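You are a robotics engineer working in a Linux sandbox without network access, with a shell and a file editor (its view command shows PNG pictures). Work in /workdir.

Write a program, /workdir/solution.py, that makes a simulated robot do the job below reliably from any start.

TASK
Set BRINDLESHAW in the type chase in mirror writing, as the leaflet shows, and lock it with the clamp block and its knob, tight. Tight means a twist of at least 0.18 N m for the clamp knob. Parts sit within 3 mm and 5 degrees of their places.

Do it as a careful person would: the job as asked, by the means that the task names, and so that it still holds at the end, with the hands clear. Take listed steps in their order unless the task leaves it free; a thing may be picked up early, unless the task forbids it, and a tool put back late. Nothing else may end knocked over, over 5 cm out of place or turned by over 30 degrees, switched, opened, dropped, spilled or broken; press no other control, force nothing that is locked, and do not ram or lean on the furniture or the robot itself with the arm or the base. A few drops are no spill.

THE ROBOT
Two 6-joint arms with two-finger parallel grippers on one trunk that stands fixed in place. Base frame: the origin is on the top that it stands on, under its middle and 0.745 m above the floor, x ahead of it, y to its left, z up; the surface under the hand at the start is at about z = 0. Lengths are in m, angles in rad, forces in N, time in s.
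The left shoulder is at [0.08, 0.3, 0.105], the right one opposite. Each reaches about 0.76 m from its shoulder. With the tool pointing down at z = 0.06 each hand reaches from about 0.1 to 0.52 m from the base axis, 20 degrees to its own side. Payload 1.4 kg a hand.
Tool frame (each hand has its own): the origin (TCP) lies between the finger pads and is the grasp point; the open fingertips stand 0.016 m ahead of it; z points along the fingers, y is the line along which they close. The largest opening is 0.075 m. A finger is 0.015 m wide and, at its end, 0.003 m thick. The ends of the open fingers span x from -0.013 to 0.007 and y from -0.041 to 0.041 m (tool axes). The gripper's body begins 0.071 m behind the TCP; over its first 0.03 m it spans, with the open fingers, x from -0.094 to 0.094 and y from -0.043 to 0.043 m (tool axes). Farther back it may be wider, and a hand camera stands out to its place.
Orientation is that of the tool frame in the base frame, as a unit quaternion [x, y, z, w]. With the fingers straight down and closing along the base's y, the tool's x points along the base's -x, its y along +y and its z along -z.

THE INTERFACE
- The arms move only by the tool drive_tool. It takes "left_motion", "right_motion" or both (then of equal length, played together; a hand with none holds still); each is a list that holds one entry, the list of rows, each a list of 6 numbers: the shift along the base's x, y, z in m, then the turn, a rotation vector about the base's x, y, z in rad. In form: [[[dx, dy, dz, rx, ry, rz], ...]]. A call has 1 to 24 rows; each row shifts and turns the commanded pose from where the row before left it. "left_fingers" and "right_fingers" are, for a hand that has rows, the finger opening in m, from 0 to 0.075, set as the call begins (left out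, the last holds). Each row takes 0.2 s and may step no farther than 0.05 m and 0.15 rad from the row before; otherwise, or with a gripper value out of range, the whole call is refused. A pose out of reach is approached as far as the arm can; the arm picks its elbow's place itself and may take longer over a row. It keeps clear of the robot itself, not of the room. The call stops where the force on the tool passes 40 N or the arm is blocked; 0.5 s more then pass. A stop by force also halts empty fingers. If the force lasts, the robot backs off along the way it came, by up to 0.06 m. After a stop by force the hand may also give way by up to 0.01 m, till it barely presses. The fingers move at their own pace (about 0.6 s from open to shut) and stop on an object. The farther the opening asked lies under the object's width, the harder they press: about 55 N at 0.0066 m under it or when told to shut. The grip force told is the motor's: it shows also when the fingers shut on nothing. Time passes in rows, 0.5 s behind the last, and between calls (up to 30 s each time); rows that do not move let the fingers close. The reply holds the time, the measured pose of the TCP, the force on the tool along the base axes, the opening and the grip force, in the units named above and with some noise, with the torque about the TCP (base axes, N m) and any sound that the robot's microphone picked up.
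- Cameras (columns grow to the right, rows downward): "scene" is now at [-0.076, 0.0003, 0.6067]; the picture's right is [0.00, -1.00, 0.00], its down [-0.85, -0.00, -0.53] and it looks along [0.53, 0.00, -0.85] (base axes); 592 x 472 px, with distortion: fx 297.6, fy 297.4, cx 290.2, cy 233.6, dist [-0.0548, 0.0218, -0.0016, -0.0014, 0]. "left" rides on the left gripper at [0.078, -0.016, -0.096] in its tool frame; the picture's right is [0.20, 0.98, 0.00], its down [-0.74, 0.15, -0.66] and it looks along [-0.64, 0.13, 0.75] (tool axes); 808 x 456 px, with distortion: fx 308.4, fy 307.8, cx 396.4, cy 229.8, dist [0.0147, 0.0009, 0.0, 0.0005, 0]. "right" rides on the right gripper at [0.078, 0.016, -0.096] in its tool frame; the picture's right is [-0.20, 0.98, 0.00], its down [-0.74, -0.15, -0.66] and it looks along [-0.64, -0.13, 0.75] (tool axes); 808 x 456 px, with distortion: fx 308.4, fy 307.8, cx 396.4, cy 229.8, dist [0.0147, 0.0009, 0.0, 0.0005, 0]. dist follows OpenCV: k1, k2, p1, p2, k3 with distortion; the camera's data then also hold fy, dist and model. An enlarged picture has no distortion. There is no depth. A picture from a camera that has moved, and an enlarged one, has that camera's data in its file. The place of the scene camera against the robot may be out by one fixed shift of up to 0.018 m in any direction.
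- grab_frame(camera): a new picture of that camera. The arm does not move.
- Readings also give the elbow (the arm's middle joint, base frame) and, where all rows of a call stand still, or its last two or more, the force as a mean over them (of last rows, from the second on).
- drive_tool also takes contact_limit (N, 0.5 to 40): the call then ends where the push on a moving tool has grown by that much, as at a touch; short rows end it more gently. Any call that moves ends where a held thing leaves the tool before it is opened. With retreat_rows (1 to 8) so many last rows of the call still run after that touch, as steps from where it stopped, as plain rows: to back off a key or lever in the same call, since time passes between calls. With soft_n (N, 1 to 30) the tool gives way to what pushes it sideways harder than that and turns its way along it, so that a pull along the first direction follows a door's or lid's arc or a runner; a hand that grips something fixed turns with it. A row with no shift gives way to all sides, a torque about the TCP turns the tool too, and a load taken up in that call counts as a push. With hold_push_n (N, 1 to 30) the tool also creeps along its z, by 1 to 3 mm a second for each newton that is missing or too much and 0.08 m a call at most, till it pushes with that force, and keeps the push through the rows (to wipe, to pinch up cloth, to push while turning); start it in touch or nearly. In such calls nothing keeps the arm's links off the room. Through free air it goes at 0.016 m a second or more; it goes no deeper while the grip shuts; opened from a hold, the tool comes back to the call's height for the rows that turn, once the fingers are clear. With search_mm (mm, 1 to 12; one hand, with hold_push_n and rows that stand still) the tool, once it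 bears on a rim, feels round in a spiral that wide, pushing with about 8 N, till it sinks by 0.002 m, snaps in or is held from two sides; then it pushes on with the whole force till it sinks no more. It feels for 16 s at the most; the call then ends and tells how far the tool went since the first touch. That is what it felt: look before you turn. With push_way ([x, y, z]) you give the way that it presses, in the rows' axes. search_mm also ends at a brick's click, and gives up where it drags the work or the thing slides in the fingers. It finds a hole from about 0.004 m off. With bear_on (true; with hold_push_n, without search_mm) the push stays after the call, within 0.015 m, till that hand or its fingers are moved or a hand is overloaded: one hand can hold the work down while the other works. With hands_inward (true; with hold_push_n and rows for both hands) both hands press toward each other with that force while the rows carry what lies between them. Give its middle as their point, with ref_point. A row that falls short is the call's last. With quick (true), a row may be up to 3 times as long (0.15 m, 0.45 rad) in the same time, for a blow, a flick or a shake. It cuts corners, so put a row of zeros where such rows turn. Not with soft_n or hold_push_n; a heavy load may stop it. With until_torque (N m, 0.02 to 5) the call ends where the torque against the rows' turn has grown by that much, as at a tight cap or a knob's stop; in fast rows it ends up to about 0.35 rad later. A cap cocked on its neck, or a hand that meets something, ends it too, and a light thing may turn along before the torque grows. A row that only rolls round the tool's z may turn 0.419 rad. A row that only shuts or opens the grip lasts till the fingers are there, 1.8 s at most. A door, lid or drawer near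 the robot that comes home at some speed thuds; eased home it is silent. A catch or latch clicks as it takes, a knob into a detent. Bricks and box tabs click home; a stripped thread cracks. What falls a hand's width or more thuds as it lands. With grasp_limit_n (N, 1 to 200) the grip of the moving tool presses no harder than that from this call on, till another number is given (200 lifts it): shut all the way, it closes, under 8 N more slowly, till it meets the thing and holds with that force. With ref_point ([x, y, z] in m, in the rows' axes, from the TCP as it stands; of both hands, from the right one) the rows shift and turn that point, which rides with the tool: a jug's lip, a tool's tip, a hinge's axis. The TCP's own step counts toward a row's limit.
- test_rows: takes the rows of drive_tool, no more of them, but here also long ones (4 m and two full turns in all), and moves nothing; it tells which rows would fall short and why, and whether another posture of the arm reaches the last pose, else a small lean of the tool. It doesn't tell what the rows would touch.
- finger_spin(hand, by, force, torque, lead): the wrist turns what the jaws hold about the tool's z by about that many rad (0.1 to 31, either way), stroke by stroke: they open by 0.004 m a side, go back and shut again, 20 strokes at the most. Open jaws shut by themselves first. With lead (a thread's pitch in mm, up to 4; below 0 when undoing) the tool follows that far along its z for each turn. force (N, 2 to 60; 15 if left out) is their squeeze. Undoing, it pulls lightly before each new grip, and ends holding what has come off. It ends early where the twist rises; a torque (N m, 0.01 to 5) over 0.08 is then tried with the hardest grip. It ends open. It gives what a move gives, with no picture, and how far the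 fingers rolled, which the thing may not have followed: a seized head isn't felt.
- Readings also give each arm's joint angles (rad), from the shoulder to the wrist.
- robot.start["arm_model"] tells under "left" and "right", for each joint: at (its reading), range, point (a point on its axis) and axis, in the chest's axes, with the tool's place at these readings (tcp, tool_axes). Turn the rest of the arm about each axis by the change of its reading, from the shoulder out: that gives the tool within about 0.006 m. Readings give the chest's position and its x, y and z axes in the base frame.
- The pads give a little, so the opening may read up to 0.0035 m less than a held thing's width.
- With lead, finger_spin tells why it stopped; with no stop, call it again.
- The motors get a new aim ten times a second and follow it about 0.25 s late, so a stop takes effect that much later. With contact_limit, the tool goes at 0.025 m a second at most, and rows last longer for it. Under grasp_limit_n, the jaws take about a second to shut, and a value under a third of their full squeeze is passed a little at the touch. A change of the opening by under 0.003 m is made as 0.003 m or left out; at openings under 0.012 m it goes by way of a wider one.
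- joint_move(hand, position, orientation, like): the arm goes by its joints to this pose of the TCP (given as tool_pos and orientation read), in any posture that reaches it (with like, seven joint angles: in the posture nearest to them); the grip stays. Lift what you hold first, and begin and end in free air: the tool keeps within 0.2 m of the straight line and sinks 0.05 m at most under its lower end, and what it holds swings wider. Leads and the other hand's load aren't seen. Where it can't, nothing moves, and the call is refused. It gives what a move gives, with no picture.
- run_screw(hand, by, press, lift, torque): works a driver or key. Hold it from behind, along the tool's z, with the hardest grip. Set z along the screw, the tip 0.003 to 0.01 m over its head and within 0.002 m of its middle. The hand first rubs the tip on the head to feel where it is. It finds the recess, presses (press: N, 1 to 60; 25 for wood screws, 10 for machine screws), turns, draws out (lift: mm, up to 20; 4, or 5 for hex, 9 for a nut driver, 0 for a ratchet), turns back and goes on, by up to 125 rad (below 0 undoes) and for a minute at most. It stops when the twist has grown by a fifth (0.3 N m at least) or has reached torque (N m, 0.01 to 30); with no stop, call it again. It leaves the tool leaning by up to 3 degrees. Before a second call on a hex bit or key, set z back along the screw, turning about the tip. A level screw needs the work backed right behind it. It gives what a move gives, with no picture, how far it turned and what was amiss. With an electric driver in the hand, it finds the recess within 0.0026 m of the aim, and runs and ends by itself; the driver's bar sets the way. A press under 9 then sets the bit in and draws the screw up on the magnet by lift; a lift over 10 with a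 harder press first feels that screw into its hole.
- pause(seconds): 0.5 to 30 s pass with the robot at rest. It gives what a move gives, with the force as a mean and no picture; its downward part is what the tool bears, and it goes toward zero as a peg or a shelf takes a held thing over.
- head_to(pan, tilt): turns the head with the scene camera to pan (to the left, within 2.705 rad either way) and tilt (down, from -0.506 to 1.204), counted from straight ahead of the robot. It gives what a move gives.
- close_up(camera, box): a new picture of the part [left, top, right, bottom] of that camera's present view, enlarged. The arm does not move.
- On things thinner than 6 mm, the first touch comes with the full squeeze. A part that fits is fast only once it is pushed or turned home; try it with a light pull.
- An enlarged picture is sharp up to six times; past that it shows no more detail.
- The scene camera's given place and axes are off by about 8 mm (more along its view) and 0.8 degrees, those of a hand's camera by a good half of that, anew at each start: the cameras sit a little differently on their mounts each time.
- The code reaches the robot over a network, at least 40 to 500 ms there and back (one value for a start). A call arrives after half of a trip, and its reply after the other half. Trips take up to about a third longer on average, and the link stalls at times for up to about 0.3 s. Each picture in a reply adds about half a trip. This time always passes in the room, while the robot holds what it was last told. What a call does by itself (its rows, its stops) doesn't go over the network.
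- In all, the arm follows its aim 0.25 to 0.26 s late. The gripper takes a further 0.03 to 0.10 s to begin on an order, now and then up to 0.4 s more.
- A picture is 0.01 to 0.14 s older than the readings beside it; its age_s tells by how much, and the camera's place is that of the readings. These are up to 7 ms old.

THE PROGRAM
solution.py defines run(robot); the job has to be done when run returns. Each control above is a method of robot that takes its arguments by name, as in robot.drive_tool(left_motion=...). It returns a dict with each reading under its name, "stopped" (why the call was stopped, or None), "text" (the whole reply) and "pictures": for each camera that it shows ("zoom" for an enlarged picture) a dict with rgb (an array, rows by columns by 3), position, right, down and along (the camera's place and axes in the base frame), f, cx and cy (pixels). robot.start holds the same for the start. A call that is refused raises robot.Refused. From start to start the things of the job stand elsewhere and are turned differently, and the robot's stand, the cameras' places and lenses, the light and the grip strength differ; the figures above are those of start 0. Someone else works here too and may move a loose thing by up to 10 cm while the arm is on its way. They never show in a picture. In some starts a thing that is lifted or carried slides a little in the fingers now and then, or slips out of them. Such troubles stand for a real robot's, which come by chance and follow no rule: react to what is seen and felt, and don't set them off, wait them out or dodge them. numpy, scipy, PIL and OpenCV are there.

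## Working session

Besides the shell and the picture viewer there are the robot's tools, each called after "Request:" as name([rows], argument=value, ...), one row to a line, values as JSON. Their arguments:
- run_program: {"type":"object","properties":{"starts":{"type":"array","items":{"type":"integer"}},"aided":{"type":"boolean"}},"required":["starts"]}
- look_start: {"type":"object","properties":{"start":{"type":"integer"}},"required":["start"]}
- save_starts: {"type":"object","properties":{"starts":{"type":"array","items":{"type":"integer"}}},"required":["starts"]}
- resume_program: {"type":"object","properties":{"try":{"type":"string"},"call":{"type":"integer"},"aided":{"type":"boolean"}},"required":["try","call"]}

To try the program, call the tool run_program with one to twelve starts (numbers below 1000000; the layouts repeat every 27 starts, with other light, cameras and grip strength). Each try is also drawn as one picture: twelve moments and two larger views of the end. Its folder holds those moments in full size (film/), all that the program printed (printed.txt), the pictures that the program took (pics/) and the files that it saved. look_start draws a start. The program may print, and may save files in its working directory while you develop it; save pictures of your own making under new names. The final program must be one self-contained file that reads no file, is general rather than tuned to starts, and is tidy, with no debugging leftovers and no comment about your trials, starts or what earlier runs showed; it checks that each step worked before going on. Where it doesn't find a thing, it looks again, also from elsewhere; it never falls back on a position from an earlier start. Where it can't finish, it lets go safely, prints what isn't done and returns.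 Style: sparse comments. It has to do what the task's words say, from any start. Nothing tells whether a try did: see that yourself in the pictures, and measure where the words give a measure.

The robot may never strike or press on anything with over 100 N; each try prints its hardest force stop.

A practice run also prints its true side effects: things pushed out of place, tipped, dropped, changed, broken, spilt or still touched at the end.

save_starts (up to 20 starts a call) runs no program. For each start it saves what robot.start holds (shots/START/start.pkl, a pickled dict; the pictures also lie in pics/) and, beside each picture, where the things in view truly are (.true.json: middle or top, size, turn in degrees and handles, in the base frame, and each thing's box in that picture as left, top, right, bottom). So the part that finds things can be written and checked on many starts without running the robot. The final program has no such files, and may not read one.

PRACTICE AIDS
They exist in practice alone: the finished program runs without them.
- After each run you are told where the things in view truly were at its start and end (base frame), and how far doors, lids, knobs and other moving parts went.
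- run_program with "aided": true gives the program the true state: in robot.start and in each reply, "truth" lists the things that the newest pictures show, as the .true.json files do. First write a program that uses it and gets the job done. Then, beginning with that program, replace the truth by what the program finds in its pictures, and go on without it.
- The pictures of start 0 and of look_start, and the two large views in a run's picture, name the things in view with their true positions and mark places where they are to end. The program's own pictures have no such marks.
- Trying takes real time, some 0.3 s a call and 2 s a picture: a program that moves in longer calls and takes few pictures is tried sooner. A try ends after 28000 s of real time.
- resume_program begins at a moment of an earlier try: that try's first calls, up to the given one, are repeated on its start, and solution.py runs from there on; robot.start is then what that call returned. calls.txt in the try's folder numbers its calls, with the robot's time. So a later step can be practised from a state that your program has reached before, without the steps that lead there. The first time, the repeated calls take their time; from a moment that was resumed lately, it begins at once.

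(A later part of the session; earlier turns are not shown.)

```bash
cd /workdir && wc -l src/*.py && cat src/sight.py
```

```text
   125 src/devlog.py
    28 src/droptest.py
    20 src/droptest2.py
    21 src/droptest3.py
    21 src/e1.py
    24 src/e10.py
    52 src/e11.py
    29 src/e12.py
    40 src/e13.py
    52 src/e14.py
    29 src/e15.py
    36 src/e16.py
    65 src/e17.py
    61 src/e2.py
    29 src/e3.py
    32 src/e4.py
   182 src/e5.py
    34 src/e6.py
    48 src/e7.py
    34 src/e8.py
    52 src/e9.py
    60 src/exparm.py
   143 src/find.py
   576 src/job.py
    81 src/kin.py
   300 src/models.py
     2 src/parts.py
   284 src/plan.py
   336 src/sight.py
    84 src/solids.py
   142 src/track.py
    56 src/view.py
   328 src/world.py
  3406 total


HALF_TURN = pose(r=(0, 0, math.pi))
TRAY_FLOOR = 4 * MM
SYMMETRIC = "IHSN"
SPOTTERS = {"chase": (spot_chase, 0.13), "block": (spot_block, 0.06), "knob": (spot_knob, 0.045)}
EVERYTHING = {*WIDTH, *SPOTTERS, "card"}
SPOT_ERROR = {"chase": (0.012, 0.005, 0.05), "card": (0.015, 0.015, 0.04), "block": (0.005, 0.004, 0.1),
              "knob": (0.004, 0.004, 0.08)}
# Height, middle, half length and half width of the stud, the channel, the walls and the base.
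CHASE_LEVELS = ((STUD_TOP - 3 * MM, STUD_X, 5 * MM, 5 * MM), (FLOOR, 0, CHANNEL_END, 9 * MM),
                (WALL_TOP, 0, CHASE_END, WALL_OUT + 3 * MM), (FLOOR, 0, CHASE_END, CHASE_SIDE))
# Places that are lighter on a part than on the same part turned by half a turn.
LIGHT_MARKS = {"block": np.column_stack([ring(-HOLE_X, 1.5 * MM, 6), np.full(6, BLOCK[2])]),
               "chase": np.vstack([np.linspace((STUD_X, 0, 0.026), (STUD_X, 0, 0.038), 12),
                                   np.linspace((-0.03, -0.029, FLOOR), (0.03, -0.029, FLOOR), 12)])}


def apart(a, b):
    return np.linalg.norm(a[:2, 3] - b[:2, 3])


def raised(t):
    """Whether a thing stands higher than a tray's floor, that is, in the chase."""
    return t[2, 3] > FLOOR / 2


def askew(t):
    return t[2, 2] < 0.96


def opposed(a, b):
    """Whether a would be nearer to b after half a turn about its own z."""
    return np.trace((inv(a) @ b)[:2, :2]) < 0


class Sight:
    """Finds and follows the things in the pictures of all three cameras."""

    def __init__(self, robot):
        self.robot, self.world = robot, World()
        self.head = Head(robot, self.world)
        self.arms = [Arm(robot, self.world, hand) for hand in SIDE]
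        self.arms[0].other, self.arms[1].other = self.arms[::-1]
        self.row, self.last_seen, self.clutter, self.dropped = {}, {}, [], set()

    def missing(self, names):
        known = [*self.world.things(), *self.row, *(arm.holds for arm in self.arms if arm.holds)]
        return set(names) - {part_of(name) for name in known}

    def remember(self, name, t):
        self.last_seen[part_of(name)] = t @ lying(name) if fallen(name) else t

    def known_as(self, part):
        return next((name for name in self.world.things() if part_of(name) == part), None)

    def parts_in_row(self):
        return {name: self.world["chase"] @ t for name, t in self.row.items()} if "chase" in self.world else {}

    def all_things(self):
        return {**self.world.things(), **self.parts_in_row()}

    def look(self, camera, at=None, size=0.0, card=True):
        view = camera.view(at, size)
        own = HAND - 2 if at is None else 0
        solids = MAST + [s for arm in self.arms for s in arm.solids()[:own if arm is camera else None]]
        view.hide(grown(solids, 0.012) + (card_solids(self.world["card"]) if card and "card" in self.world else []))
        return view

    def hide_held(self, view):
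        for arm in self.arms:
            if arm.holds:
                view.hide(grown(solids_of(arm.holds, arm.tool @ arm.in_hand), 1.5 * MM))

    def covers(self, name):
        """The solids that may cover a thing."""
        w, solids = self.world, []
        if "chase" in w and name != "card":
            solids += [s for part, t in self.parts_in_row().items() for s in solids_of(part, t)]
            if name == "chase":
                solids += [s for part, t in w.things().items() if part != name and raised(t)
                           for s in solids_of(part, t)]
            else:
                solids += solids_of("chase", w["chase"])[1:]
                if not fallen(name):
                    solids.append((w["chase"], (-CHASE_END, -WALL_IN, 0), (CHASE_END, WALL_IN, WALL_TOP)))
        return grown(solids, 0.5 * MM)

    def fit(self, views, name, t, cov, pivot=(0, 0, 0), sides_only=False):
        anchor = self.world["chase"] if name == "chase" and name in self.world else t
        covers = [(inv(anchor) @ frame, low, high) for frame, low, high in self.covers(name)]
        held = name in (arm.holds for arm in self.arms)
        in_chase = raised(t) and not held and not askew(t)
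        for view in views * (not held):
            self.hide_held(view)

        def model(eye):
            e = letter_edges(name, eye, in_chase) if name in WIDTH else edges_of(name, eye)
            if sides_only:
                e = e[np.abs(e[:, 3]) > 0.999]
            return e[~shadowed(e[:, :3] + (eye - e[:, :3]) * 0.004, eye, covers)]
        fit = track(views, model, t, cov, pivot, 60)
        show(name, views, model, fit.pose)
        return fit

    def grounded(self, view, name, t):
        """The pose of a thing that shows at t, moved along the line of sight onto what it stands on."""
        if name in ("chase", "card"):
            return pose((*t[:2, 3], 0), (0, 0, yaw_of(t)))
        size = size_of(name)
        top = view.project(apply(t, (0, 0, size[2])))

        def on(z):
            return pose((*view.on_level(top, z + size[2])[0, :2], z), (0, 0, yaw_of(t)))
        if "chase" in self.world:
            for z, x, along, across in CHASE_LEVELS[name != "knob":]:
                p = apply(inv(self.world["chase"]), on(z)[:3, 3])
                if abs(p[0] - x) < along and abs(p[1]) < across:
                    return on(z)
        return on(TRAY_FLOOR * (self.wood_around(view, t, max(size) / 2 + 0.01) > 0.5))

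    def take_in(self, view, name, fit):
        w, camera = self.world, view.camera
        if name == "card":
            fit = fit._replace(info=np.linalg.solve(np.eye(6) + 100 * fit.info @ w.NOISE, fit.info), pull=np.zeros(6))
        if name == "knob" and name in w:
            w.value[name] = w[name] @ pose(r=(0, 0, yaw_of(inv(w[name]) @ fit.pose)))
            w.loosen(name, [0, 0, 0, 0, 0, 0.1])
        if name not in w or w.surprise(camera, name, fit) > 40:
            note("NEW" if name not in w else f"MOVED {w.surprise(camera, name, fit):.0f}", name)
            if name in w and camera in self.arms:
                w.loosen((camera.name, "offset"), 0.2 * Arm.OFFSET[1])
            w.forget(self.known_as(part_of(name)))
            w.put(name, self.grounded(view, name, fit.pose), standing(0.05, 0.3))
            if (fallen(name) or fit.pose[2, 2] < 0.99) and w.surprise(camera, name, fit) > 40:
                note("ASKEW", name, round(w.surprise(camera, name, fit)), rotvec(fit.pose) * 57.3, fit.pose[:3, 3] * 1e3)
                if camera is self.head:
                    return
                w.put(name, fit.pose, np.repeat((0.05, 0.3), 3))
        w.observe(camera, name, fit)
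        self.remember(name, w[name])
        check(camera, name, w)

    def follow(self, name, views, slack=0.0):
        """Refines a thing's pose, if the views show it about where it is believed to be, give or take slack along x."""
        w, camera = self.world, views[0].camera
        cov = 2 * w.seen_from(camera, w[name], name)[1] + np.diag([slack ** 2, 0, 0, 0, 0, 0])
        fit = self.fit(views, name, w[name], cov)
        note("follow", name, round(fit.support, 2), round(fit.ends, 2), fit.count, difference(w[name], fit.pose, np.zeros(3)) * U)
        if name == "chase" and fit.ends < 0.42:
            fit = self.fit(views, name, w[name], cov, sides_only=True)
            note("SIDES ONLY", round(fit.support, 2))
        if fit.support < 0.52 or fit.count < 24:
            return False
        self.take_in(views[0], name, fit)
        return True

    def verify(self, name, t, views):
        """The fit of a thing that was spotted at t, or None if its edges are not there."""
        camera, t = views[0].camera, self.grounded(views[0], name, t)
        cov = self.world.seen_from(camera, t)[1]
        along, across, turn = SPOT_ERROR.get(name, (0.001, 0.001, 0.06))
        ray = apply(inv(t), camera.eye[:3, 3])
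        ray = np.r_[ray / ray[2], 0, 0, 0]
        cov = np.diag([along ** 2, across ** 2, 1e-7, cov[3, 3], cov[4, 4], turn ** 2]) + cov[2, 2] * np.outer(ray, ray)
        if name == "chase" and self.row and opposed(t, self.last_seen[name]):
            t, cov = t @ HALF_TURN, cov * np.outer(*[(-1, -1, 1, -1, -1, 1)] * 2)
        fit = self.fit(views, name, t, cov)
        if name in LIGHT_MARKS and fit.support > 0.4 and not (name == "chase" and self.row):
            contrast = self.mark_contrast(views, name, fit.pose)
            note("contrast", round(float(contrast), 2))
            if abs(contrast) < 0.2:
                return None
            if contrast < 0:
                fit = self.fit(views, name, fit.pose @ HALF_TURN, np.diag(np.diag(cov)) / 4)
        note("verify", camera.name, name, round(fit.support, 2), round(fit.ends, 2), fit.count, difference(t, fit.pose, np.zeros(3)) * U)
        return fit if fit.support > (0.55 if name in WIDTH else 0.6) and fit.ends > 0.42 and fit.count >= 24 else None

    def confirm(self, name, t, views):
        fit = self.verify(name, t, views)
        if fit:
            self.take_in(views[0], name, fit)
        return bool(fit)

    @staticmethod
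    def mark_contrast(views, name, t):
        """Above zero if a part lies the way round that t has it."""
        points = np.array([apply(t, LIGHT_MARKS[name]), apply(t @ HALF_TURN, LIGHT_MARKS[name])])
        for view in views:
            rgb, seen = view.colours(points)
            if seen.all(0).sum() >= 6:
                light = np.log(rgb[:, seen.all(0), 0] + 20)
                return (light[0] - light[1]).mean()
        return 0.0

    @staticmethod
    def wood_around(view, t, radius):
        rgb, seen = view.colours(apply(t, np.column_stack([ring(0, radius, 36), np.zeros(36)]))[None])
        return ((rgb[..., 0] > 1.45 * rgb[..., 2]) & seen).sum() / max(seen.sum(), 1)

    def read_letters(self, view, middle, half, wanted):
        """Takes in the wanted letters that stand around a point and tells which these are."""
        w, eye, fits = self.world, view.eye, {}
        found = read_type(view, TRAY_FLOOR, middle, half)
        turns = [np.exp(1j * yaw_of(t)) for score, ((letter, t), *_) in found
                 if score > 0.6 and letter not in SYMMETRIC + "C"]
        for score, readings in found:
            at = self.grounded(view, *readings[0])
            if not wanted & dict(readings).keys() or any(apart(at, t) < 0.007 for t in self.parts_in_row().values()):
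                continue
            tries = []
            for letter, t in readings:
                if letter in SYMMETRIC:
                    if letter not in self.last_seen and not turns:
                        break
                    if opposed(t, self.last_seen.get(letter, pose(r=(0, 0, np.angle(sum(turns)))))):
                        t = t @ HALF_TURN
                fit = self.verify(letter, t, [view])
                if fit:
                    tries.append((fit.support, letter, fit))
            if not tries:
                continue
            _, letter, fit = max(tries)
            doubted = (letter in w and apart(w[letter], at) > 0.05
                       or any(apart(at, t) < 0.015 for other, t in w.things().items() if other != letter))
            if letter in wanted and letter not in self.row and not (doubted and score < 0.7):
                fits.setdefault(letter, fit)
        for letter, fit in fits.items():
            self.take_in(view, letter, fit._replace(pose=view.eye @ inv(eye) @ fit.pose))
        return set(fits)

    def best_lie(self, view, starts, shift, tilt, turn):
        """(score, name, fit) for the best of some guesses (name, pose of the body's middle) at how a part lies."""
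        found = []
        for name, middle in starts:
            ray = apply(inv(middle), view.eye[:3, 3])
            ray = np.r_[3 * shift * ray / np.linalg.norm(ray), 0, 0, 0]
            cov = np.diag([shift, shift, shift, tilt, tilt, turn]) ** 2 + np.outer(ray, ray)
            fit = self.fit([view], name, middle @ pose(-body_middle(name)), cov, body_middle(name))
            # The lie that is believed so far is given up only for a clearly better one.
            kept = name in self.world and (inv(self.world[name]) @ fit.pose)[0, 0] > 0.9
            found.append((fit.count * (fit.support - 0.5) + 3 * kept - 5 * (fit.pose[2, 2] < 0.99), name, fit))
        return max(found, key=lambda f: f[0])

    def box_lie(self, view, part, at):
        """The name and the pose in which a letter or the block best fits a view."""
        found = []
        for tilts, spread in (([(0, 0)], 0.025), (ring(0, 0.45, 5), 0.15)):
            for lies in ("02", "4135"):
                rough = [(part + lies[0], pose(at, (*tilt, 0)) @ pose(r=(0, 0, k * math.pi / 6)))
                         for k in range(12) for tilt in tilts]
                _, name, fit = self.best_lie(view, rough, 3 * MM, spread, 0.18)
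                fine = [(part + lie, fit.pose @ pose(body_middle(name), (0, 0, k * math.pi / 2)))
                        for lie in lies for k in range(4)]
                found.append(self.best_lie(view, fine, 0.8 * MM, 0.015, 0.03))
            _, name, fit = max(found, key=lambda f: f[0])
            if fit.support > 0.75:
                break
        t = fit.pose @ lying(name)
        if part in SYMMETRIC and opposed(t, self.last_seen[part]):
            t = t @ HALF_TURN
        name = max((part + lie for lie in "012345"), key=lambda name: (t @ inv(lying(name)))[2, 2])
        return name, t @ inv(lying(name))

    def knob_lie(self, view, at):
        """The knob may stand either way up, lie on its rim, or lean on its neck or on something else."""
        def tilted(*lies):
            return [(name, pose(at, (0, 0, k * math.pi / 6)) @ pose(r=(0, -tilt, 0)))
                    for k in range(12) for name, tilt in lies]
        kept = pose(at, (0, 0, yaw_of(self.world["knob4"]) if "knob4" in self.world else 0))
        starts = tilted(("knob1", 0), ("knob1", KNOB_PROP)) + [("knob4", kept), ("knob5", kept)]
        found = [self.best_lie(view, starts, 3 * MM, 0.03, 0.18)]
        if found[0][2].support < 0.66:
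            starts = tilted(("knob1", -0.6), ("knob4", 0.5), ("knob5", 0.4))
            found.append(self.best_lie(view, starts, 3 * MM, 0.15, 0.18))
        _, name, fit = max(found, key=lambda f: f[0])
        return name, fit.pose

    def find_fallen(self, camera, part, at):
        """Looks for a part that may lie any way up around a point, and tells the name it then goes by."""
        view, known = self.look(camera, at, 0.035 + size_of(part)[0] / 2), self.known_as(part)
        may_stand = part in WIDTH and not (known and askew(self.world[known]))
        if may_stand and part in self.read_letters(view, at, 0.02, set(WIDTH)):
            return part
        name, t = self.knob_lie(view, at) if part == "knob" else self.box_lie(view, part, at)
        name = name.rstrip("5")
        fit = self.fit([view], name, t, np.diag([0.5 * MM] * 3 + [0.01, 0.01, 0.08 if name == "knob" else 0.01]) ** 2)
        note("FALLEN", camera.name, name, round(fit.support, 2), fit.count, t[:3, 3] * 1e3, rotvec(t) * 57.3)
        taken = any(apart(t, there) < 0.011 for other, there in self.all_things().items()
                    if other in WIDTH and other != part)
        if taken or fit.support < (0.6 if part == "knob" else 0.66) or fit.count < 40:
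            return None
        self.take_in(view, name, fit)
        return name

    def scan(self, camera, wanted):
        """Looks for things all over a camera's view and tells which of them it saw."""
        view, seen = self.look(camera, card="card" not in wanted), set()
        if "card" in wanted:
            if camera is self.head and any(self.confirm("card", t, [view]) for _, t in spot_card(view)):
                seen.add("card")
            if "card" in self.world:
                view.hide(card_solids(self.world["card"]))
        for name, (spot, size) in SPOTTERS.items():
            if name in wanted - self.dropped and any(self.confirm(name, t, [self.look(camera, t[:3, 3], size), view])
                                                     for _, t in spot(view)[:2]):
                seen.add(name)
        if wanted & set(WIDTH):
            for middle, half in spot_warm(view)[:5]:
                seen |= self.read_letters(self.look(camera, middle, half + 0.015), middle, half, wanted - seen)
        view.hide(grown([s for name, t in self.all_things().items() if name in WIDTH
                         for s in solids_of(name, t)], 3 * MM))
        for part in self.missing(wanted - {"chase", "card"}) & self.last_seen.keys():
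            spot = SPOTTERS[part][0] if part in SPOTTERS else spot_brass
            if any(self.find_fallen(camera, part, apply(t, (0, 0, 0.015))) for _, t in spot(view)):
                seen.add(part)
        if "chase" in self.world and any(raised(t) for name, t in self.world.things().items() if part_of(name) in seen):
            self.follow("chase", [view])
        return seen

    def sight_held(self, arm, view, scales=(1, 3, 6)):
        """Refines where the held part sits in the hand; False if it is not seen there."""
        name, t, across, best = arm.holds, arm.tool @ arm.in_hand, abs(arm.in_hand[1, 1]) < 0.5, 0.45
        view = copy(view)
        view.hidden = finger_mask(view, arm.tool, arm.opening)
        for scale in takewhile(lambda _: best < 0.65, scales):
            spread = np.array([0.8 * MM * scale, 0.5 * MM, 0.8 * MM * scale, 0.01, 0.03 * scale, 0.01])
            if name == "knob":
                spread[[1, 3, 5]] = spread[0], spread[4], 0.1
            elif across:
                spread = spread[[1, 0, 2, 4, 3, 5]]
            fit = self.fit([view], name, t, np.diag(spread) ** 2, (0, 0, 0.017))
            note("held", name, scale, round(fit.support, 2), fit.count, difference(t, fit.pose, np.zeros(3)) * U)
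            if fit.support > best + 0.01 * (scale - 1) and fit.count >= 20:
                best, arm.in_hand = fit.support, inv(arm.tool) @ fit.pose
        return best > 0.45
```

```bash
cd /workdir && cat src/find.py
```

```text
class Ground:
    """A picture laid flat on one level of the room."""

    def __init__(self, view, z, step, middle=(0.1, 0.0), half=0.76, slant=2.6):
        self.step, self.low = step, np.asarray(middle[:2]) - half
        s = np.arange(int(2 * half / step) + 1) * step
        x, y = np.meshgrid(self.low[0] + s, self.low[1] + s)
        shrink = step * view.f[0] / max(view.eye[2, 3], 0.05)
        self.rgb, self.seen = view.colours(np.stack([x, y, np.full_like(x, z)], -1), 0.3 * shrink)
        self.seen &= np.hypot(x - view.eye[0, 3], y - view.eye[1, 3]) < slant * view.eye[2, 3]

    def tint(self, weights):
        return self.rgb @ np.float32(weights) / (self.rgb.sum(2) + 40)

    def usual(self, feature):
        return np.median(feature[self.seen]) if self.seen.any() else 0.0

    def peaks(self, feature, inner, outer, turns, least):
        """Poses at which a feature (0 to 1) fills an oblong and is missing from a larger one around it."""
        s = np.arange(-int(math.hypot(*outer) / self.step) - 1, int(math.hypot(*outer) / self.step) + 2) * self.step
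        x, y = np.meshgrid(s, s)
        feature = np.float32(np.where(self.seen, np.clip(feature, 0, 1), 0.25))
        best, turn = np.full(feature.shape, -1, np.float32), np.zeros(feature.shape)
        for a in np.arange(turns) * math.pi / turns:
            u, v = np.abs(x * math.cos(a) + y * math.sin(a)), np.abs(y * math.cos(a) - x * math.sin(a))
            core, gap, whole = (np.clip(np.minimum(p - u, q - v) / self.step + 0.5, 0, 1)
                                for p, q in (inner, np.add(inner, outer) / 2, outer))
            kernel = core / core.sum() - (whole - gap) / (whole - gap).sum()
            score = cv2.filter2D(feature, -1, np.float32(kernel))
            turn[score > best] = a
            best = np.maximum(best, score)
        found = []
        while len(found) < 3 and best.max() > least:
            i, j = np.unravel_index(best.argmax(), best.shape)
            found.append((float(best[i, j]), pose((*(self.low + self.step * np.array([j, i])), 0), (0, 0, turn[i, j]))))
            cv2.circle(best, (int(j), int(i)), len(s) // 2, -1, -1)
        return found


def spot_block(view):
    g = Ground(view, 0.015, 3 * MM)
    return g.peaks((g.tint((1, -2, 1)) - 0.06) / 0.07, (0.031, 0.013), (0.047, 0.031), 24, 0.45)


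def spot_knob(view):
    g = Ground(view, KNOB_H, 2.5 * MM)
    around = cv2.morphologyEx(np.where(g.seen, g.rgb.max(2), 255), cv2.MORPH_OPEN, np.ones((19, 19)))
    light = np.log((g.rgb.min(2) + 10) / (np.maximum(around, g.usual(g.rgb.min(2))) + 10))
    return g.peaks((light - 0.15) / 0.3, (0.011, 0.011), (0.027, 0.027), 4, 0.65)


def spot_brass(view):
    g = Ground(view, 0.015, 2.5 * MM)
    yellow = g.tint((-0.5, 1, -0.5))
    return g.peaks((yellow - g.usual(yellow)) / 0.08, (0.008, 0.008), (0.03, 0.03), 2, 0.2)


def spot_chase(view):
    g = Ground(view, 0.02, 4 * MM)
    blue = g.tint((-1, 0, 1))
    return g.peaks((blue - g.usual(blue) - 0.008) / 0.028, (0.124, 0.033), (0.15, 0.058), 45, 0.4)


def spot_card(view):
    light = cv2.morphologyEx(view.rgb.min(2), cv2.MORPH_CLOSE, np.ones((15, 15)))
    white = max(np.percentile(light[view.hidden < 0.5], 97), 140)
    light = np.clip((light / white - 0.68) / 0.14, 0, 1) * (1 - view.hidden) + 0.4 * view.hidden
    rim = np.array([(u, 0, v) for u in np.linspace(-1, 1, 9) for v in np.linspace(-1, 1, 7) if 1 in (abs(u), abs(v))])
    half = np.array([CARD_WIDTH, 0, CARD_SLANT]) / 2
    rng = np.random.default_rng(0)
    bearing, far = rng.uniform(-math.pi, math.pi, 20000), rng.uniform(0.35, 0.85, 20000)
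    tries = np.column_stack([far * np.cos(bearing), far * np.sin(bearing), bearing + rng.uniform(-2.4, -0.7, 20000)])
    for margin in (0.03, 0.02, 0.015, 0.01, 0.007, 0.005):
        p = apply(CARD_FACE, np.vstack([rim * (half - margin), rim * (half + margin)]) + (0, 0, half[2]))
        xy = (p[:, 0] + 1j * p[:, 1]) * np.exp(1j * tries[:, 2:]) + tries[:, :1] + 1j * tries[:, 1:2]
        uv = view.project(np.stack([xy.real, xy.imag, np.broadcast_to(p[:, 2], xy.shape)], -1))
        value = np.where(view.inside(uv), view.sample(uv, light), 0.4)
        score = value[:, :len(rim)].mean(1) - value[:, len(rim):].mean(1)
        best = tries[np.argsort(-score)[:40]]
        tries = np.repeat(best, 60, 0) + rng.standard_normal((2400, 3)) * margin * np.array([0.6, 0.6, 3])
    return [(score.max(), pose((*best[0, :2], 0), (0, 0, best[0, 2])))] if score.max() > 0.3 else []


def spot_warm(view):
    """Middles and sizes of the patches of wood or brass, the largest first."""
    g = Ground(view, 0.015, 3 * MM)
    warm = g.tint((1, 0, -1))
    mask = g.seen & (warm > min(g.usual(warm), 0.05) + 0.09) & (g.tint((1, -2, 1)) < 0.07) & (g.rgb.max(2) > 70)
    stats = cv2.connectedComponentsWithStats(cv2.morphologyEx(np.uint8(mask), cv2.MORPH_CLOSE, np.ones((7, 7))))[2]
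    return [(np.r_[g.low + g.step * (box[:2] + box[2:4] / 2), 0.015], g.step * box[2:4].max() / 2)
            for box in sorted(stats[1:], key=lambda box: -box[4]) if box[4] >= 12]


@lru_cache(None)
def type_patterns():
    x, y = np.meshgrid(np.arange(-14.0, 15), np.arange(-14.0, 15))
    names, inks, masks = [], [], []
    for letter in GLYPHS:
        ink = cv2.GaussianBlur(np.float32(glyph_ink(letter)), (0, 0), 7)
        for a in np.radians(np.arange(0, 360, 7.5)):
            u, v = x * math.cos(a) + y * math.sin(a), y * math.cos(a) - x * math.sin(a)
            mask = (np.abs(u) < WIDTH[letter] / MM / 2 - 0.3) & (np.abs(v) < DEPTH / MM / 2 - 0.7)
            shape = cv2.remap(ink, np.float32(10 * u + 130), np.float32(10 * v + 130), cv2.INTER_LINEAR)
            shape = (shape - shape[mask].mean()) * mask
            names.append((letter, a))
            inks.append(shape.ravel() / np.linalg.norm(shape))
            masks.append(mask.ravel())
    return names, np.float32(inks).T, np.float32(masks).T


def read_type(view, z, middle, half):
    """The letters that stand face up on the level z around a point, the surest first.

    Each comes with its score and with one or two readings (letter, pose).
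    """
    g = Ground(view, z + FACE, MM, middle, half + 0.02, 1.5)
    red, blue = np.sqrt(g.rgb[..., 0] + 10), np.sqrt(g.rgb[..., 2] + 10)
    disc = cv2.getStructuringElement(cv2.MORPH_ELLIPSE, (7, 7))
    red_ground, blue_ground = (cv2.morphologyEx(image, cv2.MORPH_OPEN, disc) for image in (red, blue))
    ink = np.maximum(blue - blue_ground, 0.7 * (red - red_ground) * (red_ground < 11.5)) * g.seen
    dense = cv2.GaussianBlur(ink, (0, 0), 4.5)
    dense[:20], dense[-20:], dense[:, :20], dense[:, -20:] = 0, 0, 0, 0
    tops = np.argwhere((dense == cv2.dilate(dense, np.ones((13, 13)))) & (dense > 0.9))
    names, inks, masks = type_patterns()
    found = []
    for i, j in sorted(tops, key=lambda p: -dense[tuple(p)])[:16]:
        score = 1.0
        for image in (ink, red - 11):
            cuts = sliding_window_view(image[i - 20:i + 21, j - 20:j + 21], (29, 29)).reshape(169, -1)
            energy = np.maximum(cuts ** 2 @ masks - (cuts @ masks) ** 2 / masks.sum(0), 0)
            match = np.maximum(cuts @ inks, 1e-3)
            score = score * match / np.sqrt(energy + 100) * (match / match.max()) ** 0.3
        best, readings = score.max(0), {}
        for n in takewhile(lambda n: best[n] > max(0.8 * best.max(), 0.36) and len(readings) < 2, np.argsort(-best)):
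            v, u = np.add(divmod(score[:, n].argmax(), 13), (i - 6, j - 6))
            if g.seen[v - 14:v + 15, u - 14:u + 15].ravel()[masks[:, n] > 0].mean() < 0.9:
                break
            readings.setdefault(names[n][0], pose((*(g.low + MM * np.array([u, v])), z), (0, 0, names[n][1])))
        if readings and best.max() > 0.42:
            found.append((best.max(), list(readings.items())))
    return sorted(found, key=lambda f: -f[0])
```

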